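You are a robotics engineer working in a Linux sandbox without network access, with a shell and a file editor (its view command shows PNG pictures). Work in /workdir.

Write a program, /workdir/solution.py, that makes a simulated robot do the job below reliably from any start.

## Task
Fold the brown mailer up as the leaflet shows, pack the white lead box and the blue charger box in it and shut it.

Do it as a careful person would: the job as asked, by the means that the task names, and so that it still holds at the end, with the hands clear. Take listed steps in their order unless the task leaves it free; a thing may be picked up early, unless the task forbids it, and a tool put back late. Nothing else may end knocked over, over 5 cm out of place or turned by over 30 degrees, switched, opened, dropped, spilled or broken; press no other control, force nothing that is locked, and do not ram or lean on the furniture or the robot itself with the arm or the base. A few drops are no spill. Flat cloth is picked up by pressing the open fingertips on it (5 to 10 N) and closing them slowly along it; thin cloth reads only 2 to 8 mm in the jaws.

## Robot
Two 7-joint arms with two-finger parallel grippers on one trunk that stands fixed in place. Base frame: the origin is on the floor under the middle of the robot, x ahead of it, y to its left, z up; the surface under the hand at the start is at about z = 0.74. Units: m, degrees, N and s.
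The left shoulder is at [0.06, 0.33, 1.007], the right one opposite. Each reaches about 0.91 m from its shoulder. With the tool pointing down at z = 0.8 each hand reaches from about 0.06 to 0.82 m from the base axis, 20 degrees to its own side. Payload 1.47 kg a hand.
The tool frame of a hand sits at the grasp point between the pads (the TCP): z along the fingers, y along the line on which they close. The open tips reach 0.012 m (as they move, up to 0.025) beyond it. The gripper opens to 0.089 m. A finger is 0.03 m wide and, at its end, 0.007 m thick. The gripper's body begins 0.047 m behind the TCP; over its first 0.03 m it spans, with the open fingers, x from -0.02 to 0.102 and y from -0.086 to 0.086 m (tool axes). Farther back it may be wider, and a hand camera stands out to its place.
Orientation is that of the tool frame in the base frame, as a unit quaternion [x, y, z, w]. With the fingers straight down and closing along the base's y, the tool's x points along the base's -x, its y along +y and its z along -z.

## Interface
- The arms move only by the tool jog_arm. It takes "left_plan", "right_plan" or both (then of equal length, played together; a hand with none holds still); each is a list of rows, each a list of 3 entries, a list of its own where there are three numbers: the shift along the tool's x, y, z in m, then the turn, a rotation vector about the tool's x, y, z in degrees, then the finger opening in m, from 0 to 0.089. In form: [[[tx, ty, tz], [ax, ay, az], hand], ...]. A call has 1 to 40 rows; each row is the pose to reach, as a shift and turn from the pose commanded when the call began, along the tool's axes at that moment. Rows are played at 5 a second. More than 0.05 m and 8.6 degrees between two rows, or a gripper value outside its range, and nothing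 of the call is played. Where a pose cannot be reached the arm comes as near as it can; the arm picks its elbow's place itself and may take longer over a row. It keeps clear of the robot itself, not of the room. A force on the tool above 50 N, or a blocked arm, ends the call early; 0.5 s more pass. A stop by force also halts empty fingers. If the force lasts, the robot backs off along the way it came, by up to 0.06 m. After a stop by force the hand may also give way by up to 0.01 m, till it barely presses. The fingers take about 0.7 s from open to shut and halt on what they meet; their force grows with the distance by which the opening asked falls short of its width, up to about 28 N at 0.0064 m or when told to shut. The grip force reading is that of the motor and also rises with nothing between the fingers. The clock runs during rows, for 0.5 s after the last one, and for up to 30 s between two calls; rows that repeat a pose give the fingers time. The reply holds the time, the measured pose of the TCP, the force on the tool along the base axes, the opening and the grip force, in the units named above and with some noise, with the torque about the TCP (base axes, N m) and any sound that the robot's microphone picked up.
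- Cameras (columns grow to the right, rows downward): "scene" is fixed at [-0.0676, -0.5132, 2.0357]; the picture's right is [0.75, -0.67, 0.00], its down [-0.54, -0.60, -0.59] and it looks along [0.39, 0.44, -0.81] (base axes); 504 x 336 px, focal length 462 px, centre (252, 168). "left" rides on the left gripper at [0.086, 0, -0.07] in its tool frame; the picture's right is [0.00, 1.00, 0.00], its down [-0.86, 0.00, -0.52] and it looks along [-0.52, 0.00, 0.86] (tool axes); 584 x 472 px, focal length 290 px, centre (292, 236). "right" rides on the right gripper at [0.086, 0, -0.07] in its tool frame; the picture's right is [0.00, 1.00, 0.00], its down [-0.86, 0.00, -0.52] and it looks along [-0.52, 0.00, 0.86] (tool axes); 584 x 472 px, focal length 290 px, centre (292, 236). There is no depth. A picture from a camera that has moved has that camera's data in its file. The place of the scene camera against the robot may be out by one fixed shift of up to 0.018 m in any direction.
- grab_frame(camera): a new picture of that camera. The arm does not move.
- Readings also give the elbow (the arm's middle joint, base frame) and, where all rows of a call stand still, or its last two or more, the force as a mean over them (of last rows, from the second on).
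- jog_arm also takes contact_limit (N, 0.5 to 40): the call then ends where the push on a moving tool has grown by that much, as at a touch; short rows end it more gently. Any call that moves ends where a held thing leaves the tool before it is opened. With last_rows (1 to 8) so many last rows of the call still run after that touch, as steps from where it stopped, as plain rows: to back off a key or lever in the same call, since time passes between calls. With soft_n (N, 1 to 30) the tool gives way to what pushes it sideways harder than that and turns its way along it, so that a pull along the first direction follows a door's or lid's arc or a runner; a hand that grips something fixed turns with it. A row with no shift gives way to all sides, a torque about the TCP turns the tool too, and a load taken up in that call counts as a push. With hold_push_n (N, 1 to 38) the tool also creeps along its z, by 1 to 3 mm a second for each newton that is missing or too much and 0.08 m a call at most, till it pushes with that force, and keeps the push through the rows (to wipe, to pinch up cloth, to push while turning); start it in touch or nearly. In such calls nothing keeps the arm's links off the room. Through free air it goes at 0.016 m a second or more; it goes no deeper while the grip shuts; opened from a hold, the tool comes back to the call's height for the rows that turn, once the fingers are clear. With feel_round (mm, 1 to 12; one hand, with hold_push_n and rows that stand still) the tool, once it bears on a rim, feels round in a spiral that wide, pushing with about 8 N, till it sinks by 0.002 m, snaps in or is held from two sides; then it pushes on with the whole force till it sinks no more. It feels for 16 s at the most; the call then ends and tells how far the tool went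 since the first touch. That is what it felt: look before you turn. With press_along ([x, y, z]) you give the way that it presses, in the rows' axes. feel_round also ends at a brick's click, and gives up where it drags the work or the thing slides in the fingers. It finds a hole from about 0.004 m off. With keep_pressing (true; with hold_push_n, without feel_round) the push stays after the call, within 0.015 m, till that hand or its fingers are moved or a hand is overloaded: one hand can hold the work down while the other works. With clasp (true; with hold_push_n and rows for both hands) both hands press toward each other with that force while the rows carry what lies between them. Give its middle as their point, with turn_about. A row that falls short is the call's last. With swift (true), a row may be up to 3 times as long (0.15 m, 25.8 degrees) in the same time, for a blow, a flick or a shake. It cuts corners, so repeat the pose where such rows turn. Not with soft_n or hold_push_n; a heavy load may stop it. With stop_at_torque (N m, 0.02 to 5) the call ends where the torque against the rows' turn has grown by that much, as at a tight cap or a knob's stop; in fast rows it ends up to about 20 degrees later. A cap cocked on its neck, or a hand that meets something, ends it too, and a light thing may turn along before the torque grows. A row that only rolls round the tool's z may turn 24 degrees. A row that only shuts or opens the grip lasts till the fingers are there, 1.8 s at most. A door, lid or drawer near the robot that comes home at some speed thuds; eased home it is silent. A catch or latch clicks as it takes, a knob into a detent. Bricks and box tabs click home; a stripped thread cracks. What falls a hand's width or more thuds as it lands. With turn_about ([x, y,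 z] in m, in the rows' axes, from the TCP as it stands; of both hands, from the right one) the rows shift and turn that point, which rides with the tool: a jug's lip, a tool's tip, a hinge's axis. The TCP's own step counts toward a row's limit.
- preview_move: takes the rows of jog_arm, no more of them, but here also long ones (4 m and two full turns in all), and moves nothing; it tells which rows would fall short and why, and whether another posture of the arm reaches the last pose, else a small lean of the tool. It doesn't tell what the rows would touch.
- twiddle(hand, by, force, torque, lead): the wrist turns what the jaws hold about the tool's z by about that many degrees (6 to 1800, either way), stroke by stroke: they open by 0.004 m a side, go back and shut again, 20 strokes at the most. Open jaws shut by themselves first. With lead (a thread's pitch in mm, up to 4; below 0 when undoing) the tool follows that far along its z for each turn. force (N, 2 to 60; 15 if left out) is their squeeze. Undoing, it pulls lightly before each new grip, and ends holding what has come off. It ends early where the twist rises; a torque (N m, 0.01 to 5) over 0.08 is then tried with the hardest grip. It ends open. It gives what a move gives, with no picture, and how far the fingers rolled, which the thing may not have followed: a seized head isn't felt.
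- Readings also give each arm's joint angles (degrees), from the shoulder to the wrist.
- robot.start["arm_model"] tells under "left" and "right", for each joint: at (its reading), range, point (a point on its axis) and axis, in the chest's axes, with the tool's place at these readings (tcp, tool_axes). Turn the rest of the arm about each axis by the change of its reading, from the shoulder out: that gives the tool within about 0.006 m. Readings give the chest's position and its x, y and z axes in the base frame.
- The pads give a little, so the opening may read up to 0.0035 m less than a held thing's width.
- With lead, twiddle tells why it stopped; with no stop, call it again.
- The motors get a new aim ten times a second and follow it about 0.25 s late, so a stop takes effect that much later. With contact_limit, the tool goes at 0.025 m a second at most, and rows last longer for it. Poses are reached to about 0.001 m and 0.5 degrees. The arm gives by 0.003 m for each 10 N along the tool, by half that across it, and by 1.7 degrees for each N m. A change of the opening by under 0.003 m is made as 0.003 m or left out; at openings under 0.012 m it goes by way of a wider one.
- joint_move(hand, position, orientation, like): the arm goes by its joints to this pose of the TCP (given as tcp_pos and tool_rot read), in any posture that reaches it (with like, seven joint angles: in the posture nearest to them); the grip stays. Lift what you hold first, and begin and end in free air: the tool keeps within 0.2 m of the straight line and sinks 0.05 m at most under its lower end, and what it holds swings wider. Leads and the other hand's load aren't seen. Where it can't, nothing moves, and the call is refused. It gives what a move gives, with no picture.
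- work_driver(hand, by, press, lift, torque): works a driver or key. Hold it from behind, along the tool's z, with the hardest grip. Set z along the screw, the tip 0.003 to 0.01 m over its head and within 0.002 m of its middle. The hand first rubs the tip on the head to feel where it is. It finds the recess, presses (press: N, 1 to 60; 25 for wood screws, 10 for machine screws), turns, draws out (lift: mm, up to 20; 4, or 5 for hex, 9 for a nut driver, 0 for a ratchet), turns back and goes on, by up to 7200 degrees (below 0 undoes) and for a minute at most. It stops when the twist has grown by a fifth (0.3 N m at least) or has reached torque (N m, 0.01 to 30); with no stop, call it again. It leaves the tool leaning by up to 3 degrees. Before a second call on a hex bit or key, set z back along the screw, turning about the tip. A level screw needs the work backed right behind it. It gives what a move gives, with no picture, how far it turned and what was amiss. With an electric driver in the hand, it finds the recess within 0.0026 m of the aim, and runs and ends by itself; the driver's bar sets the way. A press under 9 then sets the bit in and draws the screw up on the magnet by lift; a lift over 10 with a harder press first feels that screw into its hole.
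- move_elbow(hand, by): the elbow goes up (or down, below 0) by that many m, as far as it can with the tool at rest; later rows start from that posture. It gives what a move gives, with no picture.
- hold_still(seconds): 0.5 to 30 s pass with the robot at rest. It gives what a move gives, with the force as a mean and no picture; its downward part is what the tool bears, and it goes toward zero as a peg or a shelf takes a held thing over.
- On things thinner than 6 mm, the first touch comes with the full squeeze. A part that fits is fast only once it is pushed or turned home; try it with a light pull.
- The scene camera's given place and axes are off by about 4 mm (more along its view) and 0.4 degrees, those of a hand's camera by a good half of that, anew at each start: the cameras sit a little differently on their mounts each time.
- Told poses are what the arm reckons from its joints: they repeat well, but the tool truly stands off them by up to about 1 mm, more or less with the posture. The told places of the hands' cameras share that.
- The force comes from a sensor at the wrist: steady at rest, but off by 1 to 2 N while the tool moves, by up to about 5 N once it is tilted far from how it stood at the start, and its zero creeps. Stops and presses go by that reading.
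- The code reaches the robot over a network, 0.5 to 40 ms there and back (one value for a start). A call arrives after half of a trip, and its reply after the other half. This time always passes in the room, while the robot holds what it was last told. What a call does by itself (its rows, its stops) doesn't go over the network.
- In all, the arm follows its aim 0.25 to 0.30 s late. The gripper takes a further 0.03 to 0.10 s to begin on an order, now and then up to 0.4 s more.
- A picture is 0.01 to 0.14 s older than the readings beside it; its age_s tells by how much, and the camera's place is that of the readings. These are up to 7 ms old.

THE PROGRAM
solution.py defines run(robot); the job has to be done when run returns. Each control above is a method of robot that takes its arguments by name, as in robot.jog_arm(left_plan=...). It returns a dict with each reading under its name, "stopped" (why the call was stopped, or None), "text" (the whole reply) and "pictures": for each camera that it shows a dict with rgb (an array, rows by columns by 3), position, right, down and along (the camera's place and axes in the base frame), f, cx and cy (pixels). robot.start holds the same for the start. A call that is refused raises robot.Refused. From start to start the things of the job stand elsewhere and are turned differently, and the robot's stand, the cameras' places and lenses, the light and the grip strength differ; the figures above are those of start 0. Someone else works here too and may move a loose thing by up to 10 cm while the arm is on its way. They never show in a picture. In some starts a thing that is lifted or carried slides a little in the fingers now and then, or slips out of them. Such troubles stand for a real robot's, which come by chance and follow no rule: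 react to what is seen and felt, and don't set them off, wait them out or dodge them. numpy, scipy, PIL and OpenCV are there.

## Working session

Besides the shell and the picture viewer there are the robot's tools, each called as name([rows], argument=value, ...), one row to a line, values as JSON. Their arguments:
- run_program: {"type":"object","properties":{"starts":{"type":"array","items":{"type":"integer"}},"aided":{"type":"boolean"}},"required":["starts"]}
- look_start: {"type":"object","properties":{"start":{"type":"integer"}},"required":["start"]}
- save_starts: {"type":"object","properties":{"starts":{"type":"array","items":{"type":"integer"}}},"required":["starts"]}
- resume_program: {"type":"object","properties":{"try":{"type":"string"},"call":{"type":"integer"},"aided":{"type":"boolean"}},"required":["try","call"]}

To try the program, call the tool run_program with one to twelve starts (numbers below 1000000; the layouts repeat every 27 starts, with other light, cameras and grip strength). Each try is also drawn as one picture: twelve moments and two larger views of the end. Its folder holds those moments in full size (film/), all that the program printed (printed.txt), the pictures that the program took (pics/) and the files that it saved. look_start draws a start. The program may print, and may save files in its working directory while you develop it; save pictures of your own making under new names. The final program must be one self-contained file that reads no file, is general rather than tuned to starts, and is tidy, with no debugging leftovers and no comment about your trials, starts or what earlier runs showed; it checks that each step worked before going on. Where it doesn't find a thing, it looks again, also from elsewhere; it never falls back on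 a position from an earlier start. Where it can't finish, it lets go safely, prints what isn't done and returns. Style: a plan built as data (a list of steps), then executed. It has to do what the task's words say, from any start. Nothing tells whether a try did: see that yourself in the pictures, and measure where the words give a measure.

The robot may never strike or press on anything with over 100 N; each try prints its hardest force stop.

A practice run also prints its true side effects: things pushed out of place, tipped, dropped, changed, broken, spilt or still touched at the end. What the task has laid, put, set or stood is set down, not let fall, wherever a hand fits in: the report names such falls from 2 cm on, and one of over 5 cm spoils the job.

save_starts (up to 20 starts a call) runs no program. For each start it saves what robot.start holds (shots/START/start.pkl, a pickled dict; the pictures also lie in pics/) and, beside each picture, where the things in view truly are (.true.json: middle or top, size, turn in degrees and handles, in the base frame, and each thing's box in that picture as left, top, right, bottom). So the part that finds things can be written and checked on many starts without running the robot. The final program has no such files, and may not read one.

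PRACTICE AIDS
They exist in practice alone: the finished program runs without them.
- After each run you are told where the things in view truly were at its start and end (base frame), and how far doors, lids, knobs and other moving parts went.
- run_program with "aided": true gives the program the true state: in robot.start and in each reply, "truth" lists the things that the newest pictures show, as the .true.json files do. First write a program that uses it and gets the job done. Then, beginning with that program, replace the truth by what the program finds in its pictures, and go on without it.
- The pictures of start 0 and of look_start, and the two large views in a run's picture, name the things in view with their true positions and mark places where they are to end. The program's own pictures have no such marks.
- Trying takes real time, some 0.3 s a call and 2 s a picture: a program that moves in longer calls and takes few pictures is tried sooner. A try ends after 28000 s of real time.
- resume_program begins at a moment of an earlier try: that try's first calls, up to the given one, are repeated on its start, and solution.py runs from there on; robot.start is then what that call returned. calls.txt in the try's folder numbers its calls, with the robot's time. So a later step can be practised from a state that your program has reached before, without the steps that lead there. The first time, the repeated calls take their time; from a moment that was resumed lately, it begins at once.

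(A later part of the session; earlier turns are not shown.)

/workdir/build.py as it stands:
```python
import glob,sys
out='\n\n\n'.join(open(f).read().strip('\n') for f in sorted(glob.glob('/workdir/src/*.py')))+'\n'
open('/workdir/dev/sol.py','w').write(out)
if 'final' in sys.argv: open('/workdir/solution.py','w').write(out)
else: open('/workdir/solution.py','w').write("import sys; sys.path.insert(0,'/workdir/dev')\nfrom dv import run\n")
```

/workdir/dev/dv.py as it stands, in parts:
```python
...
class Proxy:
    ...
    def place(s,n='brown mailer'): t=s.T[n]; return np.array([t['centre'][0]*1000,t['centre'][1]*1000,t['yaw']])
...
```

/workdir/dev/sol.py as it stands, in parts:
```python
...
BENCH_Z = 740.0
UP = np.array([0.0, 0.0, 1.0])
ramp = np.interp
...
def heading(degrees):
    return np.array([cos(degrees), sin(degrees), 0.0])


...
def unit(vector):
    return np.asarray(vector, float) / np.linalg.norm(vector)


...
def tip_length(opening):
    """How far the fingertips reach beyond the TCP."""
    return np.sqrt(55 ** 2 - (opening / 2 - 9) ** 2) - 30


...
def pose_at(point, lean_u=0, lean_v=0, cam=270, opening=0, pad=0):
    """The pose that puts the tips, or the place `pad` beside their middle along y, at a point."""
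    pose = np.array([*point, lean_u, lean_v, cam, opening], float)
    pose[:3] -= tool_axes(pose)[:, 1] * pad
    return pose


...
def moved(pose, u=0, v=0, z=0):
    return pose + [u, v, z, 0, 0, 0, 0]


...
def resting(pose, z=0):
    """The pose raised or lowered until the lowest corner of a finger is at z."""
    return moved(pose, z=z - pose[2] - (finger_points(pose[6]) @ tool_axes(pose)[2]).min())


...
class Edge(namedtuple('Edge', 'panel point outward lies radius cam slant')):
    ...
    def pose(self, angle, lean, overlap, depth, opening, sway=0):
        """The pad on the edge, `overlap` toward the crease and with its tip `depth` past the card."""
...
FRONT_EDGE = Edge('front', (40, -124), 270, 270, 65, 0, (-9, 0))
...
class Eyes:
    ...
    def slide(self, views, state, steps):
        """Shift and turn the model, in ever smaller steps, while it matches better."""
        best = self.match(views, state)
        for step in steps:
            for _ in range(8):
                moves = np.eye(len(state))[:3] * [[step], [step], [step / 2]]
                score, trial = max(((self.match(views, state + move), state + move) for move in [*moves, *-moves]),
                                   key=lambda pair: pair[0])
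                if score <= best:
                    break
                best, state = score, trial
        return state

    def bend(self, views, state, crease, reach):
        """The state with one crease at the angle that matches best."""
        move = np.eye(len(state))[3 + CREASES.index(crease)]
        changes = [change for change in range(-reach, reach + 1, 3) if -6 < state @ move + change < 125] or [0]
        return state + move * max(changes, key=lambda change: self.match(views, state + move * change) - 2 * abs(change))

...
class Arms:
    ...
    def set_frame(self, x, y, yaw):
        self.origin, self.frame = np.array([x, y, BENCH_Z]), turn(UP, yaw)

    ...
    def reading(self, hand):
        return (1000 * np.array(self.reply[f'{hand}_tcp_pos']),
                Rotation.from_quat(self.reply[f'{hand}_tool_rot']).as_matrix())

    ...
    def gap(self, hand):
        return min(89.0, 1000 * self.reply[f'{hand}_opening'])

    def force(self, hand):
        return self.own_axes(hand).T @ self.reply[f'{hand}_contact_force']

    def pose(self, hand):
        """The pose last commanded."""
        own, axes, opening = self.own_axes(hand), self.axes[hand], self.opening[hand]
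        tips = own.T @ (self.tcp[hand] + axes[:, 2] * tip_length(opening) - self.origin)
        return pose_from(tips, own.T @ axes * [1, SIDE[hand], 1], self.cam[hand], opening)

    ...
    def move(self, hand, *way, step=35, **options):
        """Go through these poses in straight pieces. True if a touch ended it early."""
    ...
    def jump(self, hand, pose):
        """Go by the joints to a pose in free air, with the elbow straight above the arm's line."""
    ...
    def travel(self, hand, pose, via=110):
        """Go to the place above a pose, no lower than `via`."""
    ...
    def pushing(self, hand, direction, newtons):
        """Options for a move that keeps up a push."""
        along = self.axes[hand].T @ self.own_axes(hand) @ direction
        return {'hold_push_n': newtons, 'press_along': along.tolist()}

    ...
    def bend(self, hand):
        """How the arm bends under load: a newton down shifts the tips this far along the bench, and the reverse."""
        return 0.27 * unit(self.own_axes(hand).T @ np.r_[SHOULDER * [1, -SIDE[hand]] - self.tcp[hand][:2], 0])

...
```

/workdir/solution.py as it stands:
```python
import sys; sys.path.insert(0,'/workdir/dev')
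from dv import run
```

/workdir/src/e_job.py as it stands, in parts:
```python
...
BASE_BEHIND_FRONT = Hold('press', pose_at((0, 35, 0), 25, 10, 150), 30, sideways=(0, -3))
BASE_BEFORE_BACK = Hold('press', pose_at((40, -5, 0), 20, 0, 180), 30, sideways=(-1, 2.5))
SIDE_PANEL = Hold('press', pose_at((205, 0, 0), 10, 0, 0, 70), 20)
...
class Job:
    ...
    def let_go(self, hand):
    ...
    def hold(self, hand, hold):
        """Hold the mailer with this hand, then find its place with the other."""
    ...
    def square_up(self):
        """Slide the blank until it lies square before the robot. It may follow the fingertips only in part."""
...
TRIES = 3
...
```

run_program(starts=[4,5], aided=true)

```text
start 4: the program ran to its end; ended at 874 s after 395 calls; force stops 0; side effects: none; picture: runs/082_start4/film.png
truly, at the start (base frame, m): brown mailer middle [0.456, 0.027, 0.741], turned -82.0 degrees; white lead box middle [0.549, 0.334, 0.749], turned 73.0 degrees; brown mailer inside top [0.46, 0.027, 0.743], turned -82.0 degrees; blue charger box middle [0.518, -0.284, 0.751], turned -81.0 degrees; brown mailer left inner wall middle [0.429, 0.227, 0.741], turned to 0.0 degrees (shut 90.0, open 0.0); brown mailer left wall top middle [0.434, 0.192, 0.741], turned to 0.0 degrees (shut 90.0, open 0.0); brown mailer left outer wall middle [0.438, 0.156, 0.741], turned to -0.0 degrees (shut 90.0, open 0.0); brown mailer left back ear middle [0.529, 0.159, 0.741], turned to 0.0 degrees (shut 90.0, open 0.0); brown mailer right inner wall middle [0.484, -0.174, 0.741], turned to 0.0 degrees (shut 90.0, open 0.0); brown mailer right wall top middle [0.479, -0.139, 0.741], turned to 0.0 degrees (shut 90.0, open 0.0); brown mailer right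 front ear middle [0.384, -0.106, 0.741], turned to -0.0 degrees (shut 90.0, open 0.0); brown mailer right outer wall middle [0.474, -0.103, 0.741], turned to -0.0 degrees (shut 90.0, open 0.0); brown mailer left lid wing middle [0.622, 0.161, 0.741], turned to 0.0 degrees (shut 90.0, open 0.0); brown mailer left front ear middle [0.35, 0.134, 0.741], turned to -0.0 degrees (shut 90.0, open 0.0); brown mailer right back ear middle [0.562, -0.081, 0.741], turned to 0.0 degrees (shut 90.0, open 0.0); brown mailer front wall middle [0.366, 0.014, 0.741], turned to 0.0 degrees (shut 90.0, open 0.0)
truly, at the end (base frame, m): brown mailer middle [0.433, 0.003, 0.741], turned -86.0 degrees; white lead box middle [0.474, 0.324, 0.749], turned 0.0 degrees; brown mailer inside top [0.437, 0.003, 0.743], turned -86.0 degrees; blue charger box middle [0.475, -0.341, 0.751], turned -1.0 degrees; brown mailer left lid wing middle [0.485, 0.118, 0.865], turned to -0.0 degrees (shut 90.0, open 0.0); brown mailer right lid wing middle [0.5, -0.104, 0.864], turned to -0.6 degrees (shut 90.0, open 0.0); brown mailer left wall top middle [0.426, 0.098, 0.807], turned to 87.0 degrees (shut 90.0, open 0.0); brown mailer left outer wall middle [0.426, 0.101, 0.774], turned to 89.6 degrees (shut 90.0, open 0.0); brown mailer right outer wall middle [0.44, -0.096, 0.774], turned to 89.6 degrees (shut 90.0, open 0.0); brown mailer right front ear middle [0.407, -0.095, 0.773], turned to 89.5 degrees (shut 90.0, open 0.0); brown mailer right inner wall middle [0.439, -0.089, 0.774], turned to 86.6 degrees (shut 90.0, open 0.0); brown mailer right back ear middle [0.472, -0.09, 0.773], turned to 89.5 degrees (shut 90.0, open 0.0); brown mailer tuck flap middle [0.492, 0.007, 0.95], turned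 to -0.1 degrees (shut 90.0, open 0.0); brown mailer lid middle [0.492, 0.007, 0.864], turned to 0.7 degrees (shut 90.0, open 0.0); brown mailer front wall middle [0.374, -0.002, 0.774], turned to 89.3 degrees (shut 90.0, open 0.0); brown mailer back wall middle [0.492, 0.007, 0.774], turned to 89.3 degrees (shut 90.0, open 0.0)
truly, parts that move: brown mailer left inner wall turns from 90 (shut) to 0 (open) degrees: 0 at the start, 0 to 118.9 on the way, 92.4 at the end; brown mailer left wall top turns from 90 (shut) to 0 (open) degrees: 0 at the start, -0.5 to 90 on the way, 87 at the end; brown mailer left outer wall turns from 90 (shut) to 0 (open) degrees: -0 at the start, -3 to 99.9 on the way, 89.6 at the end; brown mailer left back ear turns from 90 (shut) to 0 (open) degrees: 0 at the start, -2.5 to 143.5 on the way, 89.5 at the end; brown mailer right inner wall turns from 90 (shut) to 0 (open) degrees: 0 at the start, 0 to 105.9 on the way, 86.6 at the end; brown mailer right wall top turns from 90 (shut) to 0 (open) degrees: 0 at the start, -0.5 to 99.2 on the way, 92.7 at the end; brown mailer right front ear turns from 90 (shut) to 0 (open) degrees: -0 at the start, -0.6 to 149.4 on the way, 89.5 at the end; brown mailer right outer wall turns from 90 (shut) to 0 (open) degrees: -0 at the start, -0 to 90.4 on the way, 89.6 at the end
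The mailer is packed and shut.

start 5: the program ran to its end; ended at 932 s after 421 calls; force stops 1, the hardest at 50 N; side effects: none; picture: runs/082_start5/film.png
truly, at the start (base frame, m): brown mailer middle [0.373, 0.09, 0.741], turned -122.0 degrees; white lead box middle [0.482, 0.393, 0.749], turned -122.0 degrees; brown mailer inside top [0.376, 0.088, 0.743], turned -122.0 degrees; blue charger box middle [0.532, -0.279, 0.751], turned 45.0 degrees; brown mailer right lid wing middle [0.469, -0.1, 0.741], turned to 0.0 degrees (shut 90.0, open 0.0); brown mailer right back ear middle [0.386, -0.06, 0.741], turned to 0.0 degrees (shut 90.0, open 0.0); brown mailer lid middle [0.527, -0.005, 0.741], turned to -0.0 degrees (shut 90.0, open 0.0); brown mailer left inner wall middle [0.48, 0.262, 0.741], turned to 0.0 degrees (shut 90.0, open 0.0); brown mailer left wall top middle [0.461, 0.232, 0.741], turned to 0.0 degrees (shut 90.0, open 0.0); brown mailer back wall middle [0.451, 0.042, 0.741], turned to -0.0 degrees (shut 90.0, open 0.0); brown mailer tuck flap middle [0.6, -0.051, 0.741], turned to -0.0 degrees (shut 90.0, open 0.0); brown mailer right wall top middle [0.285, -0.051, 0.741], turned to -0.0 degrees (shut 90.0, open 0.0); brown mailer right outer wall middle [0.304, -0.021, 0.741], turned to -0.0 degrees (shut 90.0, open 0.0); brown mailer left outer wall middle [0.442, 0.202, 0.741], turned to -0.0 degrees (shut 90.0, open 0.0); brown mailer right inner wall middle [0.266, -0.081, 0.741], turned to 0.0 degrees (shut 90.0, open 0.0); brown mailer left front ear middle [0.36, 0.241, 0.741], turned to -0.0 degrees (shut 90.0, open 0.0)
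truly, at the end (base frame, m): brown mailer middle [0.389, -0.003, 0.742], turned -89.0 degrees; white lead box middle [0.482, 0.393, 0.749], turned -122.0 degrees; brown mailer inside top [0.393, -0.003, 0.743], turned -89.0 degrees; blue charger box middle [0.438, -0.341, 0.751], turned 0.0 degrees; brown mailer right lid wing middle [0.447, -0.113, 0.864], turned to -0.5 degrees (shut 90.0, open 0.0); brown mailer left lid wing middle [0.442, 0.109, 0.864], turned to -0.0 degrees (shut 90.0, open 0.0); brown mailer right wall top middle [0.391, -0.098, 0.806], turned to 94.8 degrees (shut 90.0, open 0.0); brown mailer left wall top middle [0.387, 0.092, 0.807], turned to 87.5 degrees (shut 90.0, open 0.0); brown mailer right outer wall middle [0.391, -0.101, 0.774], turned to 89.6 degrees (shut 90.0, open 0.0); brown mailer left outer wall middle [0.387, 0.096, 0.774], turned to 89.6 degrees (shut 90.0, open 0.0); brown mailer right front ear middle [0.358, -0.098, 0.773], turned to 89.5 degrees (shut 90.0, open 0.0); brown mailer right back ear middle [0.424, -0.097, 0.773], turned to 89.5 degrees (shut 90.0, open 0.0); brown mailer right inner wall middle [0.391, -0.094, 0.774], turned to 84.6 degrees (shut 90.0, open 0.0); brown mailer tuck flap middle [0.438, -0.002, 0.95], turned to -0.1 degrees (shut 90.0, open 0.0); brown mailer lid middle [0.444, -0.002, 0.864], turned to 5.1 degrees (shut 90.0, open 0.0); brown mailer back wall middle [0.448, -0.002, 0.774], turned to 89.3 degrees (shut 90.0, open 0.0)
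truly, parts that move: brown mailer right lid wing turns from 90 (shut) to 0 (open) degrees: 0 at the start, -0.6 to 6.6 on the way, -0.5 at the end; brown mailer right back ear turns from 90 (shut) to 0 (open) degrees: 0 at the start, -2.4 to 145.3 on the way, 89.5 at the end; brown mailer lid turns from 90 (shut) to 0 (open) degrees: -0 at the start, -2.8 to 37 on the way, 5.1 at the end; brown mailer left inner wall turns from 90 (shut) to 0 (open) degrees: 0 at the start, 0 to 111.2 on the way, 91.9 at the end; brown mailer left wall top turns from 90 (shut) to 0 (open) degrees: 0 at the start, -2 to 90.3 on the way, 87.5 at the end; brown mailer back wall turns from 90 (shut) to 0 (open) degrees: -0 at the start, -0 to 89.3 on the way, 89.3 at the end; brown mailer tuck flap turns from 90 (shut) to 0 (open) degrees: -0 at the start, -0.1 to -0 on the way, -0.1 at the end; brown mailer right wall top turns from 90 (shut) to 0 (open) degrees: -0 at the start, -2.2 to 99.2 on the way, 94.8 at the end
Could not lift the back wall: a hand met something hard
The mailer is packed and shut.
```

```bash
cd /workdir && dev/S 2 140 | grep -v '^[0-3] '
```

```text
/workdir/runs/082_start4/
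4 raise the front wall @79 t246 [442.   2. -85.] front=78
5 lift the back wall @135 t325 [435.   4. -87.] back=5 lid=16
6 raise the back wall @173 t378 [435.   2. -88.] back=64 lid=22
7 set the back wall @195 t409 [436.   2. -88.] back=76 lid=0
8 turn in the right ears @208 t490 [436.   2. -88.] front=71 back=66 fearR=87 bearR=85
9 turn in the left ears @242 t573 [436.   2. -88.] fearL=87 bearL=84
10 raise the left side @273 t637 [436.   0. -87.] front=67 outerL=55 innerL=16
11 roll the left inner wall in @302 t715 [433.   4. -86.] front=88 back=85 lid=-6 bearL=90 outerL=90 topL=89 innerL=90 fearR=82 bearR=78
12 push the right ears in again @331 t753 [433.   3. -86.] lid=1 fearR=87 bearR=85
13 raise the right side @345 t817 [433.   3. -86.] bearR=90 outerR=50 topR=14 innerR=19
14 roll the right inner wall in @374 t864 [433.   3. -86.] fearR=90 outerR=90 topR=93 innerR=87
!! The mailer is packed and shut.
/workdir/runs/082_start5/
4 raise the front wall @66 t216 [397.   1. -88.] front=78
5 lift the back wall @110 t260 [394.   3. -89.] lid=6
!! Could not lift the back wall: a hand met something hard
5 lift the back wall @137 t313 [392.   3. -90.] back=6 lid=11
6 raise the back wall @158 t362 [389.   3. -90.] back=68 lid=17
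7 set the back wall @180 t393 [389.   3. -91.] back=76 lid=4
8 turn in the right ears @193 t475 [389.   3. -90.] front=71 back=68 fearR=87 bearR=84
9 turn in the left ears @227 t557 [389.   2. -90.] fearL=88 bearL=86
10 raise the left side @258 t656 [389.  -2. -90.] outerL=54 innerL=18
11 roll the left inner wall in @303 t722 [389.  -1. -89.] front=88 back=85 lid=-3 bearL=90 outerL=90 topL=89 innerL=90
12 push the right ears in again @330 t759 [389.  -3. -89.] back=88 lid=5
13 raise the right side @344 t855 [389.  -3. -89.] bearR=90 outerR=90 topR=15 innerR=18
14 roll the right inner wall in @389 t923 [389.  -3. -89.] topR=95 innerR=85
!! The mailer is packed and shut.
```

```bash
cd /workdir && dev/G 082_start5 5 6 170 | sed -n '12,24p;36,46p'; for s in 4 5; do echo $s; grep -v ' join ' runs/082_start$s/log.txt | sed 's/|[lr]F\[[^]]*\]//; s/ j\[[^]]*\]//; s/\. / /g; s/\.\]/]/g; s/  */ /g' | awk '{t=substr($2,2)+0; if ($2 ~ /^t[0-9]/) { if (t-p>=8 && t-p<=9 && prev ~ / [2-7](\.[0-9])? ?\] F/) {print prev; print "   " $0}; p=t; prev=$0}}' | cut -c1-110; done
```

```text
125 t244 r[ 97.5 200.5 111.2] F[ 0 -0 0] o66 
127 t245 r[ 98.4 200.3 60 ] F[ 1 -0 -0] o66 
128 t248 r[ 99.9 200.6 13.7] F[ 0 -1 -0] o66 
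129 t250 r[ 99.5 200.5 4.4] F[ 1 -1 0] o66 STOP 
130 t251 r[ 99.4 200.5 4.8] F[ 2 -1 3] o66 
131 t252 r[ 98.9 192.6 4.8] F[-0 5 -1] o67 
132 t260 r[ 96.9 152 91.2] F[ 0 -0 -0] o66 lid=6 AT[394 3 -89 0] STOP [' 35 (left hand): the force on the tool passed its limit at 50 N (the readings are from after the s
## 5 lift the back wall @110 t260 [394 3 -89] lid=6
## !! Could not lift the back wall: a hand met something hard
133 t261 r[ 97.1 152.3 91.7] F[ 0 -0 -0] o80 
134 t262 r[ 97.3 152 110.5] F[ 0 -0 -0] o80 
136 t267 l[ 36.4 -1.7 120.5] F[-1 -0 0] o0/20N 
== step 5 lift the back wall from call 137
151 t295 r[ 98.8 200.6 4.3] F[-0 -1 -0] o66 STOP 
152 t296 r[ 99 201 4.6] F[-1 -0 2] o66 
153 t298 r[ 99.5 192.6 4.3] F[1 1 2] o67 
154 t306 r[ 96.5 114.9 128 ] F[ 1 1 -2] o66 back=31 lid=37 wingR=6 AT[392 3 -90 0] 
155 t309 r[ 99.3 212.6 138 ] F[ 0 -1 -1] o66 back=6 lid=11 wingR=1 
156 t312 r[190.5 -50 244.6] F[-0 0 -0] o0/20N 
 >16 follow True sh0.80 err[-1 -0.9 0.1] back=12/6 lid=5/11
## 5 lift the back wall @137 t313 [392 3 -90] back=6 lid=11
== step 6 raise the back wall from call 158
4
98 t156 r[ 36.2 -102.3 5.2] F[-2 -4 8] o36/2N 
   99 t165 r[38.9 -5.2 49.9] F[ 0 -0 0] o36 
110 t183 r[ 38.4 -105.1 2.8] F[-3 -5 3] o37/3N 
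   111 t192 r[40.4 -6.2 52.3] F[0 0 0] o36 AT[439 2 -86 0] 
122 t210 r[ 38.8 -105.4 3 ] F[-3 -5 4] o36 
   123 t219 r[ 41.9 -83.8 48.1] F[ 2 -11 5] o38/6N front=41 AT[442 2 -85 0] 
156 t281 r[ 99.8 191.4 3.6] F[-1 3 1] o67 
   157 t290 r[ 94.5 102.3 130 ] F[-0 -0 -0] o66 lid=6 AT[438 3 -86 0] 
168 t310 r[ 99.2 191.4 3.6] F[-0 1 2] o66 
   169 t318 r[ 90.6 98.7 128.1] F[ 1 2 -1] o66 back=30 lid=47 wingR=8 AT[435 4 -87 0] 
282 t588 l[210.9 0.9 3 ] F[ 2 -0 3] o44 
   283 t597 l[185.5 0.6 57.4] F[ 9 -4 7] o46/4N topL=11 innerL=38 AT[436 0 -87 0] 
354 t769 r[211.7 1.4 3.4] F[2 1 3] o45 
   355 t777 r[178.3 1.9 59.8] F[ 9 -0 8] o46/4N topR=11 innerR=41 AT[432 10 -86 0] 
5
85 t154 r[ 38.6 -104.1 3.1] F[-2 -3 2] o36 
   86 t162 r[ 39.7 -56.6 52.6] F[ 0 -0 -1] o36 front=7 AT[394 1 -89 0] 
97 t180 r[ 39.3 -104.3 3.4] F[-2 -3 2] o37 
   98 t189 r[ 41.2 -66.9 49.1] F[-0 -5 0] o36/2N front=59 AT[398 1 -88 0] 
131 t252 r[ 98.9 192.6 4.8] F[-0 5 -1] o67 
   132 t260 r[ 96.9 152 91.2] F[ 0 -0 -0] o66 lid=6 AT[394 3 -89 0] STOP ['stopped in row 35 (left hand): the 
153 t298 r[ 99.5 192.6 4.3] F[1 1 2] o67 
   154 t306 r[ 96.5 114.9 128 ] F[ 1 1 -2] o66 back=31 lid=37 wingR=6 AT[392 3 -90 0] 
267 t573 l[210.8 -0.2 3.1] F[ 2 -1 4] o44 
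   268 t581 l[185.7 -0.4 57.8] F[ 9 -4 9] o46/4N topL=10 innerL=39 AT[389 0 -90 0] 
283 t607 l[211.3 1.1 3.3] F[2 1 4] o44 
   284 t616 l[133.1 0.4 61.8] F[ 1 -0 0] o44 outerL=42 topL=5 innerL=21 AT[389 -2 -90 0] 
353 t774 r[211.3 -0.2 3.9] F[2 1 3] o44 
   354 t782 r[182.3 -0.4 58.1] F[ 9 -2 6] o45/5N topR=12 innerR=37 AT[388 3 -89 0] 
369 t806 r[210.5 0.7 3.8] F[2 1 2] o44 
   370 t815 r[136.9 1 62.3] F[ 3 -1 0] o44 outerR=38 topR=6 innerR=23 
```

```bash
cd /workdir && grep -h "follow.*inner[LR]=" runs/082_start5/log.txt | cut -c1-120 | head -4; sed -i 's/180), 30, sideways=(-1, 2.5))/180), 24, sideways=(-1, 2))/' src/e_job.py && python3 build.py && cat > dev/cfg.py <<'E'
RESUME='/workdir/runs/082_start4/st04.pkl'; FROM=4; UNTIL=0; TRIES=2; DUMP=False; PRINT=False; TOL=0.9
from sol import *
def go(job,P,log):
    arms=job.arms; hand='right'; edge=FRONT_EDGE; inward=-heading(edge.outward); res={}
    V={'A':{}, 'B':dict(tilt=.8), 'D':dict(tilt=.8,N=9), 'E':dict(tilt=.8,lean=4,op=58), 'F':dict(tilt=.8,over=9), 'G':dict(tilt=.8,lean=12)}
    for rep in range(6):
        if rep%2==0:
            job.let_go('left'); job.hold('left',BASE_BEHIND_FRONT)
        for k,v in V.items():
            arms.set_frame(*P.place())
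            lean=v.get('lean',7)
            path=lambda a,o=0: edge.pose(a,ramp(a,[10,45],[lean,15]),o,-.8,v.get('op',36))
            start=moved(path(0,-7),*edge.slant)
            if k=='A' and rep%2==0: arms.travel(hand,start); arms.jump(hand,moved(start,z=60))
            arms.move(hand,resting(start,12)); arms.move(hand,resting(start,-5),step=2,contact_limit=2.5)
            raw=arms.pose(hand)[2]-resting(start)[2]; floor=max(raw,-.5)
            pressed=resting(path(0,v.get('over',2.5)),floor-1)
            arms.move(hand,resting(start,floor-.5)); arms.move(hand,pressed,step=2)
            t,ax=arms.reading(hand); z=(t+ax[:,2]*tip_length(arms.gap(hand)))[2]-BENCH_Z-resting(start)[2]; F0=arms.force(hand); a0=P.ang['front']
            angles=np.r_[np.zeros(10),np.linspace(0,1,31)[1:14]**1.3*44]
            arms.move(hand,*[path(a)+pressed-path(0) for a in angles],**arms.pushing(hand,unit(inward-v.get('tilt',0)*(arms.bend(hand)@inward)*UP),v.get('N',13)))
            ok=P.ang['front']>9; res.setdefault(k,[]).append(int(ok))
            log('##',k,'floor%.1f z%.1f'%(raw,z),F0.round(),'a%.1f'%a0,'->',int(ok),arms.force(hand).round(),'%.0f'%P.ang['front'],P.place().round())
            now=arms.pose(hand); arms.move(hand,np.r_[path(0,-15)[:2],now[2]+10,now[3:]],step=10)
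            if P.ang['front']>.3:
                p=pose_at((40,-108,0),0,0,0,12); arms.move(hand,moved(p,z=30),moved(p,z=8),*[moved(p,z=1)]*8,moved(p,z=20))
    log('##',res)
E
```

```text
   >24 follow True sh0.96 err[-1.5 -0.9 -0.1] innerL=12/14
   >25 follow True sh0.79 err[-0.5  0.5 -0.2] outerL=0/17 innerL=46/17
   >26 follow True sh0.96 err[-0.6  1.  -0.1] outerL=55/54 innerL=19/18
   >28 follow True sh0.99 err[-1.   0.1 -0. ] outerL=91/90 topL=94/89 innerL=53/90
```

resume_program(try="082_start4", call=79, aided=true)

```text
start 4: the program crashed; ended at 209 s after 43 calls; force stops 1, the hardest at 50 N; side effects: mailer is still touched; picture: runs/083_start4/film.png
truly, at the start (base frame, m): brown mailer middle [0.456, 0.027, 0.741], turned -82.0 degrees; white lead box middle [0.549, 0.334, 0.749], turned 73.0 degrees; brown mailer inside top [0.46, 0.027, 0.743], turned -82.0 degrees; blue charger box middle [0.518, -0.284, 0.751], turned -81.0 degrees; brown mailer left inner wall middle [0.429, 0.227, 0.741], turned to 0.0 degrees (shut 90.0, open 0.0); brown mailer left wall top middle [0.434, 0.192, 0.741], turned to 0.0 degrees (shut 90.0, open 0.0); brown mailer left outer wall middle [0.438, 0.156, 0.741], turned to -0.0 degrees (shut 90.0, open 0.0); brown mailer left back ear middle [0.529, 0.159, 0.741], turned to 0.0 degrees (shut 90.0, open 0.0); brown mailer right inner wall middle [0.484, -0.174, 0.741], turned to 0.0 degrees (shut 90.0, open 0.0); brown mailer right wall top middle [0.479, -0.139, 0.741], turned to 0.0 degrees (shut 90.0, open 0.0); brown mailer right front ear middle [0.384, -0.106, 0.741], turned to -0.0 degrees (shut 90.0, open 0.0); brown mailer right outer wall middle [0.474, -0.103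, 0.741], turned to -0.0 degrees (shut 90.0, open 0.0); brown mailer left lid wing middle [0.622, 0.161, 0.741], turned to 0.0 degrees (shut 90.0, open 0.0); brown mailer left front ear middle [0.35, 0.134, 0.741], turned to -0.0 degrees (shut 90.0, open 0.0); brown mailer right back ear middle [0.562, -0.081, 0.741], turned to 0.0 degrees (shut 90.0, open 0.0); brown mailer front wall middle [0.366, 0.014, 0.741], turned to 0.0 degrees (shut 90.0, open 0.0)
truly, at the end (base frame, m): brown mailer middle [0.442, 0.001, 0.741], turned -84.0 degrees; white lead box middle [0.474, 0.324, 0.749], turned 0.0 degrees; brown mailer inside top [0.446, 0.001, 0.743], turned -84.0 degrees; blue charger box middle [0.475, -0.341, 0.751], turned -1.0 degrees; brown mailer front wall middle [0.352, -0.009, 0.742], turned to 0.0 degrees (shut 90.0, open 0.0); brown mailer back wall middle [0.533, 0.011, 0.742], turned to 0.0 degrees (shut 90.0, open 0.0); brown mailer right front ear middle [0.366, -0.13, 0.742], turned to 0.6 degrees (shut 90.0, open 0.0); brown mailer left back ear middle [0.518, 0.132, 0.742], turned to 0.1 degrees (shut 90.0, open 0.0); brown mailer left outer wall middle [0.428, 0.131, 0.742], turned to 0.1 degrees (shut 90.0, open 0.0); brown mailer right outer wall middle [0.457, -0.129, 0.742], turned to 0.0 degrees (shut 90.0, open 0.0); brown mailer right back ear middle [0.546, -0.109, 0.742], turned to 0.1 degrees (shut 90.0, open 0.0); brown mailer lid middle [0.623, 0.021, 0.741], turned to -0.0 degrees (shut 90.0, open 0.0); brown mailer left front ear middle [0.339, 0.111, 0.742], turned to 0.9 degrees (shut 90.0, open 0.0); brown mailer left wall top middle [0.423, 0.167, 0.742], turned to 0.0 degrees (shut 90.0, open 0.0); brown mailer left lid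 wing middle [0.611, 0.132, 0.742], turned to 0.0 degrees (shut 90.0, open 0.0); brown mailer right lid wing middle [0.636, -0.089, 0.742], turned to 0.0 degrees (shut 90.0, open 0.0)
truly, parts that move: brown mailer left inner wall turns from 90 (shut) to 0 (open) degrees: 0 at the start, 0 to 0 on the way, 0 at the end; brown mailer left wall top turns from 90 (shut) to 0 (open) degrees: 0 at the start, 0 to 0 on the way, 0 at the end; brown mailer left outer wall turns from 90 (shut) to 0 (open) degrees: -0 at the start, -0 to 0.1 on the way, 0.1 at the end; brown mailer left back ear turns from 90 (shut) to 0 (open) degrees: 0 at the start, 0 to 0.1 on the way, 0.1 at the end; brown mailer right inner wall turns from 90 (shut) to 0 (open) degrees: 0 at the start, 0 to 0 on the way, -0 at the end; brown mailer right wall top turns from 90 (shut) to 0 (open) degrees: 0 at the start, 0 to 0.1 on the way, 0.1 at the end; brown mailer right front ear turns from 90 (shut) to 0 (open) degrees: -0 at the start, -0 to 0.6 on the way, 0.6 at the end; brown mailer right outer wall turns from 90 (shut) to 0 (open) degrees: -0 at the start, -0 to -0 on the way, 0 at the end
Traceback (most recent call last):
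  File "/workdir/dev/dv.py", line 106, in run
    if hasattr(cfg,'go'): cfg.go(job,P,log)
                          ~~~~~~^^^^^^^^^^^
  File "/workdir/dev/cfg.py", line 21, in go
    arms.move(hand,*[path(a)+pressed-path(0) for a in angles],**arms.pushing(hand,unit(inward-v.get('tilt',0)*(arms.bend(hand)@inward)*UP),v.get('N',13)))
    ~~~~~~~~~^^^^^^^^^^^^^^^^^^^^^^^^^^^^^^^^^^^^^^^^^^^^^^^^^^^^^^^^^^^^^^^^^^^^^^^^^^^^^^^^^^^^^^^^^^^^^^^^^^^^^^^^^^^^^^^^^^^^^^^^^^^^^^^^^^^^^^^^^^^^^
  File "/workdir/dev/sol.py", line 716, in move
    return self.play({hand: [self.target(hand, pose) for pose in poses[1:]]}, **options)
           ~~~~~~~~~^^^^^^^^^^^^^^^^^^^^^^^^^^^^^^^^^^^^^^^^^^^^^^^^^^^^^^^^^^^^^^^^^^^^
  File "/workdir/dev/sol.py", line 704, in play
    raise Trouble('a hand met something hard')
sol.Trouble: a hand met something hard
```

```bash
cd /workdir && dev/S 1 200 | sed 's/\. / /g; s/\.\]/]/g; s/  */ /g'
```

```text
/workdir/runs/083_start4/
A floor0.0 z-0.0 [-3 -3 3] a0.0 -> 1 [ 1 -11 -1] 10 [436 2 -87]
B floor0.2 z-0.3 [-3 -3 3] a0.1 -> 1 [ -0 -11 -1] 12 [438 2 -86]
D floor0.1 z-0.4 [-4 -5 3] a-0.0 -> 0 [-0 0 0] -0 [438 1 -86]
E floor0.4 z-0.4 [-4 -4 4] a-0.0 -> 1 [ -2 -12 -0] 13 [440 1 -85]
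```

```bash
cd /workdir && grep -v ' join ' runs/083_start4/log.txt | sed 's/ j\[[^]]*\]//; s/\. / /g; s/\.\]/]/g; s/  */ /g' | grep -v '^ *File\|^ *[~^]' | cut -c1-175 | sed -n '7,46p'
```

```text
87 t141 l[-0.8 35.4 6.8] F[-4 1 28] o0/15N 
88 t142 l[-0.9 35.5 6.8] F[-0 1 29] o0/15N 
89 t144 |lF[-0 1 29] r[190.2 -49.9 245.4] F[-0 -0 0] o0/20N 
 >1 follow True sh0.84 err[ 0.3 -1.9 0.2] 
92 t148 |lF[-1 1 29] r[ 29.2 -113 109.3] F[-0 0 0] o36 
94 t151 |lF[-0 1 29] r[ 31.2 -114.3 14.6] F[ 0 -0 0] o36 
95 t153 |lF[-0 1 29] r[ 30.5 -112.2 2.9] F[ 0 -0 0] o36 STOP 
96 t154 |lF[-0 1 29] r[ 31.1 -113.4 2.8] F[1 1 3] o36 
97 t156 |lF[-0 1 29] r[ 38.7 -105.3 2.9] F[-3 -3 3] o36 
98 t161 |lF[-0 3 28] r[ 42.4 -97.6 14.9] F[ 1 -11 -1] o38/6N front=10 AT[436 2 -87 0] 
## A floor0.0 z-0.0 [-3 -3 3] a0.0 -> 1 [ 1 -11 -1] 10 [436 2 -87]
99 t163 |lF[ 0 2 29] r[ 36.8 -113.9 28.7] F[0 0 0] o36 front=0 
100 t163 |lF[ 0 2 30] r[ 31.1 -114.2 14.5] F[0 0 0] o36 
101 t166 |lF[ 0 2 29] r[ 30.9 -113.2 3.1] F[ 0 -0 0] o36 STOP 
102 t166 |lF[ 0 2 29] r[ 30.8 -113.3 3.1] F[0 0 2] o36 
103 t168 |lF[ 0 3 29] r[ 38.8 -105.2 2.6] F[-3 -3 3] o36 
104 t173 |lF[ 1 4 30] r[ 41.3 -99.4 16.8] F[ -0 -11 -1] o38/6N front=12 AT[438 2 -86 0] 
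## B floor0.2 z-0.3 [-3 -3 3] a0.1 -> 1 [ -0 -11 -1] 12 [438 2 -86]
105 t174 |lF[ 1 4 31] r[ 38.9 -113.5 30 ] F[ 0 -0 0] o36 front=-0 
106 t175 |lF[ 1 4 31] r[ 30.5 -113 15.2] F[0 0 0] o36 
107 t177 |lF[ 1 4 31] r[ 30.9 -113.5 3 ] F[0 0 0] o36 STOP 
108 t178 |lF[ 1 4 31] r[ 30.8 -113.2 2.9] F[ 1 -1 3] o36 
109 t180 |lF[ 1 4 30] r[ 37.8 -105.5 2.5] F[-4 -5 3] o36/2N 
110 t185 |lF[-0 4 30] r[ 41.3 -96.9 19.2] F[-0 0 0] o36 
## D floor0.1 z-0.4 [-4 -5 3] a-0.0 -> 0 [-0 0 0] -0 [438 1 -86]
111 t186 |lF[ 0 4 31] r[ 38.9 -122.8 28.9] F[ 0 -0 0] o36 
112 t188 |lF[ 0 4 31] r[ 31 -101.6 14.8] F[0 0 0] o58 
113 t190 |lF[ 1 4 31] r[ 30.3 -102.7 2.7] F[ 0 -0 0] o58 STOP 
114 t191 |lF[ 1 4 31] r[ 31.1 -101.7 2.4] F[-1 -0 2] o58 
115 t192 |lF[ 1 4 31] r[ 39.1 -94.3 2.1] F[-4 -4 4] o58/3N 
116 t198 |lF[ 0 5 30] r[ 41.4 -89.2 16.6] F[ -2 -12 -0] o60/6N front=13 AT[440 1 -85 0] 
## E floor0.4 z-0.4 [-4 -4 4] a-0.0 -> 1 [ -2 -12 -0] 13 [440 1 -85]
117 t199 |lF[ 0 5 30] r[ 39.6 -102.2 29.5] F[0 0 0] o58 front=0 
118 t200 |lF[-0 5 30] r[ 30.5 -114.2 15.3] F[0 0 0] o36 
119 t202 |lF[ 0 5 30] r[ 30.9 -113.1 2.9] F[0 0 0] o36 STOP 
120 t202 |lF[ 0 5 30] r[ 30.8 -113.4 2.9] F[-1 -1 2] o36 
121 t205 |lF[-0 6 30] r[ 36.6 -103.5 2.6] F[ -6 -12 6] o38/6N 
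122 t209 |lF[ 2 -2 3] r[ 39.9 -98.1 5.6] F[ 0 -0 0] o36 AT[442 1 -84 0] STOP ['stopped in row 17 (right hand): the force on the tool passed its limit at 50 N (the readings are
Traceback (most recent call last):
```

```bash
cd /workdir && tail -3 runs/083_start4/calls.txt | cut -c1-600; grep -n "^ *132" runs/082_start5/calls.txt | cut -c1-400; grep -h "passed its limit" runs/0[5-8]*/log.txt | sed 's/ j\[[^]]*\]//; s/\. / /g; s/\.\]/]/g; s/  */ /g; s/(the readings.*//' | cut -c1-200 | tail -12; grep '^13[01] ' runs/082_start5/log.txt; grep '^12[12] ' runs/083_start4/log.txt | cut -c1-140
```

```text
120 202.4 s jog_arm
121 205.0 s jog_arm
122 208.8 s jog_arm
132:132 259.8 s jog_arm
36 t66 l[167.5 39.5 3.5] F[-0 0 0] o0 r[39.9 69.1 3.4] F[ 0 -0 0] o0 j[29, 4, 124] AT[479 54 -82 0] STOP ['stopped in row 8 (left hand): the force on the tool passed its limit at 50 N 
370 t738 l[194 -57.5 264.4] F[6 8 3] o31 topL=60 AT[ 281 257 -177 21] STOP ['the left upper arm leant on something, up to 61 N', 'stopped in row 6 (left hand): the force on the tool passed its limit a
375 t820 |lF[ 1 -2 1] r[ 70.8 44.7 146.7] F[1 3 2] o0 lid=28 wingR=8 AT[428 16 -90 2] blue[456 16 90 17 2] whit[402 15 90 15 2] STOP ['stopped in row 27 (right hand): the force on the tool passed its 
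401 t869 |lF[ 2 -1 0] r[ 70.6 43.9 146.1] F[1 4 1] o0 lid=28 AT[428 14 -90 1] blue[455 13 88 17 1] whit[403 13 90 15 1] STOP ['stopped in row 27 (right hand): the force on the tool passed its limit at
387 t827 |lF[ 7 -1 3] r[83.1 43.2 96.8] F[7 2 0] o0/22N lid=20 tuck=-0 topL=82 wingR=87 AT[433 16 -88 3] blue[462 19 92 19 3] whit[406 16 91 18 3] STOP ['stopped in row 2 (right hand): the force on th
 a 145 [-57 -10 87 154 -22 -8 -77] stopped in row 2 (right hand): the force on the tool passed its limit at 53 N 
297 t636 l[178.4 0.9 59 ] F[ 0 -0 1] o56 |rF[1 0 2] topL=0 innerL=27 AT[423 -4 -92 0] STOP ['stopped in row 3 (left hand): the force on the tool passed its limit at 50 N 
251 t581 l[173.4 1.5 58.9] F[-1 -1 0] o55 outerL=6 topL=5 innerL=40 AT[391 -4 -91 0] STOP ['stopped in row 3 (left hand): the force on the tool passed its limit at 50 N 
132 t260 |lF[ 0 -1 2] r[ 96.9 152 91.2] F[ 0 -0 -0] o66 lid=6 AT[394 3 -89 0] STOP ['stopped in row 35 (left hand): the force on the tool passed its limit at 50 N 
122 t209 |lF[ 2 -2 3] r[ 39.9 -98.1 5.6] F[ 0 -0 0] o36 AT[442 1 -84 0] STOP ['stopped in row 17 (right hand): the force on the tool passed its limit at 50 N 
130 t251   |lF[ 0. -3. 30.] r[ 99.4 200.5   4.8] F[ 2. -1.  3.] o66 j[23, -1, 125]  
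131 t252   |lF[ 0. -4. 30.] r[ 98.9 192.6   4.8] F[-0.  5. -1.] o67 j[23, -1, 126]  
121 t205   |lF[-0.  6. 30.] r[  36.6 -103.5    2.6] F[ -6. -12.   6.] o38/6N j[36, 9, 143]  
122 t209   |lF[ 2. -2.  3.] r[ 39.9 -98.1   5.6] F[ 0. -0.  0.] o36 j[36, 9, 143] AT[442.   1. -84.   0.] STOP ['stopped in row 17 (right ha
```

```bash
cd /workdir && python3 - <<'E'
s=open('dev/cfg.py').read()
i=s.index("    V={"); j=s.index("\n",i)
s=s[:i]+"    V={'A':{}, 'B':dict(tilt=.8), 'E':dict(tilt=.8,lean=4,op=58), 'H':dict(lean=4,op=58), 'I':dict(tilt=.4,lean=3,op=72,over=4)}"+s[j:]
s=s.replace("range(6)","range(8)").replace("job.let_go('left'); job.hold","job.let_go('right'); job.let_go('left'); job.eyes.place=P.place(); job.square_up(); arms.set_frame(*P.place()); job.hold")
open('dev/cfg.py','w').write(s)
E
```

```text
(no output)
```

resume_program(try="082_start4", call=79, aided=true)

```text
start 4: the program ran to its end; ended at 862 s after 375 calls; force stops 0; side effects: mailer is still touched; picture: runs/084_start4/film.png
truly, at the start (base frame, m): brown mailer middle [0.456, 0.027, 0.741], turned -82.0 degrees; white lead box middle [0.549, 0.334, 0.749], turned 73.0 degrees; brown mailer inside top [0.46, 0.027, 0.743], turned -82.0 degrees; blue charger box middle [0.518, -0.284, 0.751], turned -81.0 degrees; brown mailer left inner wall middle [0.429, 0.227, 0.741], turned to 0.0 degrees (shut 90.0, open 0.0); brown mailer left wall top middle [0.434, 0.192, 0.741], turned to 0.0 degrees (shut 90.0, open 0.0); brown mailer left outer wall middle [0.438, 0.156, 0.741], turned to -0.0 degrees (shut 90.0, open 0.0); brown mailer left back ear middle [0.529, 0.159, 0.741], turned to 0.0 degrees (shut 90.0, open 0.0); brown mailer right inner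 wall middle [0.484, -0.174, 0.741], turned to 0.0 degrees (shut 90.0, open 0.0); brown mailer right wall top middle [0.479, -0.139, 0.741], turned to 0.0 degrees (shut 90.0, open 0.0); brown mailer right front ear middle [0.384, -0.106, 0.741], turned to -0.0 degrees (shut 90.0, open 0.0); brown mailer right outer wall middle [0.474, -0.103, 0.741], turned to -0.0 degrees (shut 90.0, open 0.0); brown mailer left lid wing middle [0.622, 0.161, 0.741], turned to 0.0 degrees (shut 90.0, open 0.0); brown mailer left front ear middle [0.35, 0.134, 0.741], turned to -0.0 degrees (shut 90.0, open 0.0); brown mailer right back ear middle [0.562, -0.081, 0.741], turned to 0.0 degrees (shut 90.0, open 0.0); brown mailer front wall middle [0.366, 0.014, 0.741], turned to 0.0 degrees (shut 90.0, open 0.0)
truly, at the end (base frame, m): brown mailer middle [0.447, 0.001, 0.741], turned -80.0 degrees; white lead box middle [0.474, 0.324, 0.749], turned 0.0 degrees; brown mailer inside top [0.451, 0.001, 0.743], turned -80.0 degrees; blue charger box middle [0.475, -0.341, 0.751], turned -1.0 degrees; brown mailer front wall middle [0.357, -0.015, 0.742], turned to 0.1 degrees (shut 90.0, open 0.0); brown mailer back wall middle [0.537, 0.017, 0.742], turned to 0.0 degrees (shut 90.0, open 0.0); brown mailer right front ear middle [0.379, -0.134, 0.742], turned to 0.0 degrees (shut 90.0, open 0.0); brown mailer left outer wall middle [0.424, 0.13, 0.742], turned to 0.1 degrees (shut 90.0, open 0.0); brown mailer left back ear middle [0.515, 0.136, 0.742], turned to 0.2 degrees (shut 90.0, open 0.0); brown mailer right outer wall middle [0.47, -0.128, 0.742], turned to 0.0 degrees (shut 90.0, open 0.0); brown mailer right back ear middle [0.557, -0.103, 0.742], turned to 0.1 degrees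 (shut 90.0, open 0.0); brown mailer lid middle [0.626, 0.032, 0.742], turned to -0.0 degrees (shut 90.0, open 0.0); brown mailer left wall top middle [0.418, 0.165, 0.742], turned to 0.1 degrees (shut 90.0, open 0.0); brown mailer left front ear middle [0.337, 0.105, 0.742], turned to 0.0 degrees (shut 90.0, open 0.0); brown mailer left lid wing middle [0.607, 0.142, 0.742], turned to 0.0 degrees (shut 90.0, open 0.0); brown mailer left inner wall middle [0.412, 0.2, 0.742], turned to -0.0 degrees (shut 90.0, open 0.0)
truly, parts that move: brown mailer left inner wall turns from 90 (shut) to 0 (open) degrees: 0 at the start, 0 to 0 on the way, -0 at the end; brown mailer left wall top turns from 90 (shut) to 0 (open) degrees: 0 at the start, 0 to 0.1 on the way, 0.1 at the end; brown mailer left outer wall turns from 90 (shut) to 0 (open) degrees: -0 at the start, -0 to 0.1 on the way, 0.1 at the end; brown mailer left back ear turns from 90 (shut) to 0 (open) degrees: 0 at the start, 0 to 0.2 on the way, 0.2 at the end; brown mailer right inner wall turns from 90 (shut) to 0 (open) degrees: 0 at the start, 0 to 0 on the way, -0 at the end; brown mailer right wall top turns from 90 (shut) to 0 (open) degrees: 0 at the start, 0 to 0.1 on the way, 0 at the end; brown mailer right front ear turns from 90 (shut) to 0 (open) degrees: -0 at the start, -0 to -0 on the way, 0 at the end; brown mailer right outer wall turns from 90 (shut) to 0 (open) degrees: -0 at the start, -0 to 0.1 on the way, 0 at the end
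```

```bash
cd /workdir && dev/S 1 200 | sed 's/\. / /g; s/\.\]/]/g; s/  */ /g; s/\[4[0-9][0-9].*//' | sort -s -k1,1 | paste - - 
```

```text
/workdir/runs/084_start4/	A floor-0.0 z-0.2 [-3 -3 3] a0.0 -> 1 [ -1 -10 -1] 10 
A floor0.2 z-0.2 [-4 -5 6] a0.0 -> 1 [ -0 -12 -1] 10 	A floor-2.4 z0.0 [-4 -5 2] a0.0 -> 1 [ -0 -13 -1] 11 
A floor-0.1 z0.0 [-4 -3 3] a0.0 -> 1 [ -3 -12 -0] 11 	A floor-2.5 z-0.3 [-2 -4 4] a-0.0 -> 1 [ 2 -10 -1] 10 
A floor-0.1 z-0.1 [-3 -5 6] a-0.0 -> 1 [ -2 -12 -1] 10 	A floor-2.4 z-0.3 [-1 -4 3] a-0.0 -> 1 [ -0 -11 -1] 12 
A floor-0.2 z-0.2 [-4 -5 3] a0.0 -> 1 [ -2 -12 -1] 11 	B floor-0.1 z-0.2 [-3 -2 3] a0.0 -> 1 [ -1 -12 -1] 12 
B floor-0.0 z-0.1 [-4 -5 3] a0.1 -> 1 [ -2 -13 -1] 13 	B floor-0.5 z-0.3 [-3 -5 5] a0.0 -> 1 [ -1 -12 -1] 11 
B floor0.1 z-0.2 [-4 -4 3] a-0.0 -> 1 [ -2 -12 -0] 12 	B floor-0.0 z-0.0 [-3 -5 3] a0.0 -> 1 [ 1 -11 -1] 12 
B floor0.1 z-0.2 [-4 -3 4] a0.0 -> 1 [ -1 -12 -1] 12 	B floor-2.3 z-0.2 [-4 -5 5] a-0.0 -> 1 [ -0 -12 -0] 12 
B floor-0.2 z-0.1 [-3 -3 3] a0.0 -> 1 [ -1 -11 -1] 12 	E floor-0.0 z-0.4 [-3 -3 3] a0.1 -> 1 [ -2 -12 -1] 13 
E floor-0.1 z-0.3 [-4 -5 4] a0.1 -> 1 [ -1 -11 -1] 13 	E floor-0.3 z-0.1 [-4 -5 3] a0.1 -> 1 [ -1 -12 -1] 12 
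E floor0.2 z-0.3 [-3 -3 3] a0.0 -> 1 [ -1 -12 -0] 13 	E floor-0.2 z-0.2 [-2 -3 3] a0.0 -> 1 [ -1 -12 -0] 13 
E floor0.1 z-0.6 [-4 -4 3] a0.1 -> 1 [ -1 -12 -1] 13 	E floor-0.2 z-0.3 [-2 -2 3] a0.0 -> 1 [ -0 -13 -1] 13 
E floor0.2 z-0.3 [-4 -4 4] a0.0 -> 1 [ -2 -12 -1] 13 	H floor-0.2 z-0.1 [-4 -5 4] a-0.0 -> 1 [ -2 -12 -1] 11 
H floor-0.0 z-0.2 [-4 -5 4] a0.0 -> 1 [ -2 -13 -0] 11 	H floor0.1 z-0.2 [-3 -3 3] a0.0 -> 1 [ -2 -12 -1] 11 
H floor-0.0 z-0.1 [-4 -4 3] a0.0 -> 1 [ -2 -12 -1] 11 	H floor0.1 z0.1 [-3 -3 3] a0.0 -> 1 [ -2 -12 -1] 12 
H floor0.2 z-0.2 [-3 -4 3] a0.0 -> 1 [ -1 -13 -1] 11 	H floor0.1 z-0.3 [-2 -3 3] a-0.0 -> 1 [ -0 -13 -0] 11 
H floor-0.0 z0.1 [-4 -4 4] a0.0 -> 1 [ -0 -11 -1] 11 	I floor0.1 z-0.5 [-3 -5 4] a0.0 -> 1 [ -2 -12 -0] 12 
I floor-0.1 z-0.4 [-4 -6 5] a0.1 -> 1 [ -2 -13 -0] 12 	I floor0.2 z-0.4 [-6 -6 3] a-0.0 -> 1 [ -2 -12 -1] 12 
I floor0.2 z-0.2 [-5 -6 4] a0.0 -> 1 [ -3 -12 -0] 12 	I floor-0.1 z-0.2 [-4 -6 4] a0.0 -> 1 [ -1 -12 -1] 12 
I floor0.1 z-0.4 [-3 -6 4] a0.1 -> 1 [ -1 -12 -1] 12 	I floor0.3 z-0.5 [-3 -4 2] a0.0 -> 1 [ -1 -13 -1] 12 
I floor-0.1 z-0.2 [-3 -6 4] a0.0 -> 1 [ -2 -13 -1] 12 	{'A': [1, 1, 1, 1, 1, 1, 1, 1], 'B': [1, 1, 1, 1, 1, 1, 1, 1], 'E': [1, 1, 1, 1, 1, 1, 1, 1], 'H': [1, 1, 1, 1, 1, 1, 1, 1], 'I': [1, 1, 1, 1, 1, 1, 1, 1]}
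```

```bash
cd /workdir && python3 - <<'E'
s=open('dev/cfg.py').read()
i=s.index("    V={"); j=s.index("\n",i)
s=s[:i]+"    V={'A':{}, 'E':dict(tilt=.8,lean=4,op=58), 'Q':dict(rows=12), 'R':dict(tilt=.8,lean=4,op=58,rows=12)}"+s[j:]
s=s.replace("range(8)","range(6)").replace("np.linspace(0,1,31)[1:14]","np.linspace(0,1,v.get('rows',30)+1)[1:]").replace("P.ang['front']>9","P.ang['front']>33")
s=s.replace("*[moved(p,z=1)]*8","*[moved(p,z=0)]*15").replace("moved(p,z=30),moved(p,z=8)","moved(p,z=65),moved(p,z=8)")
open('dev/cfg.py','w').write(s)
E
```

```text
(no output)
```

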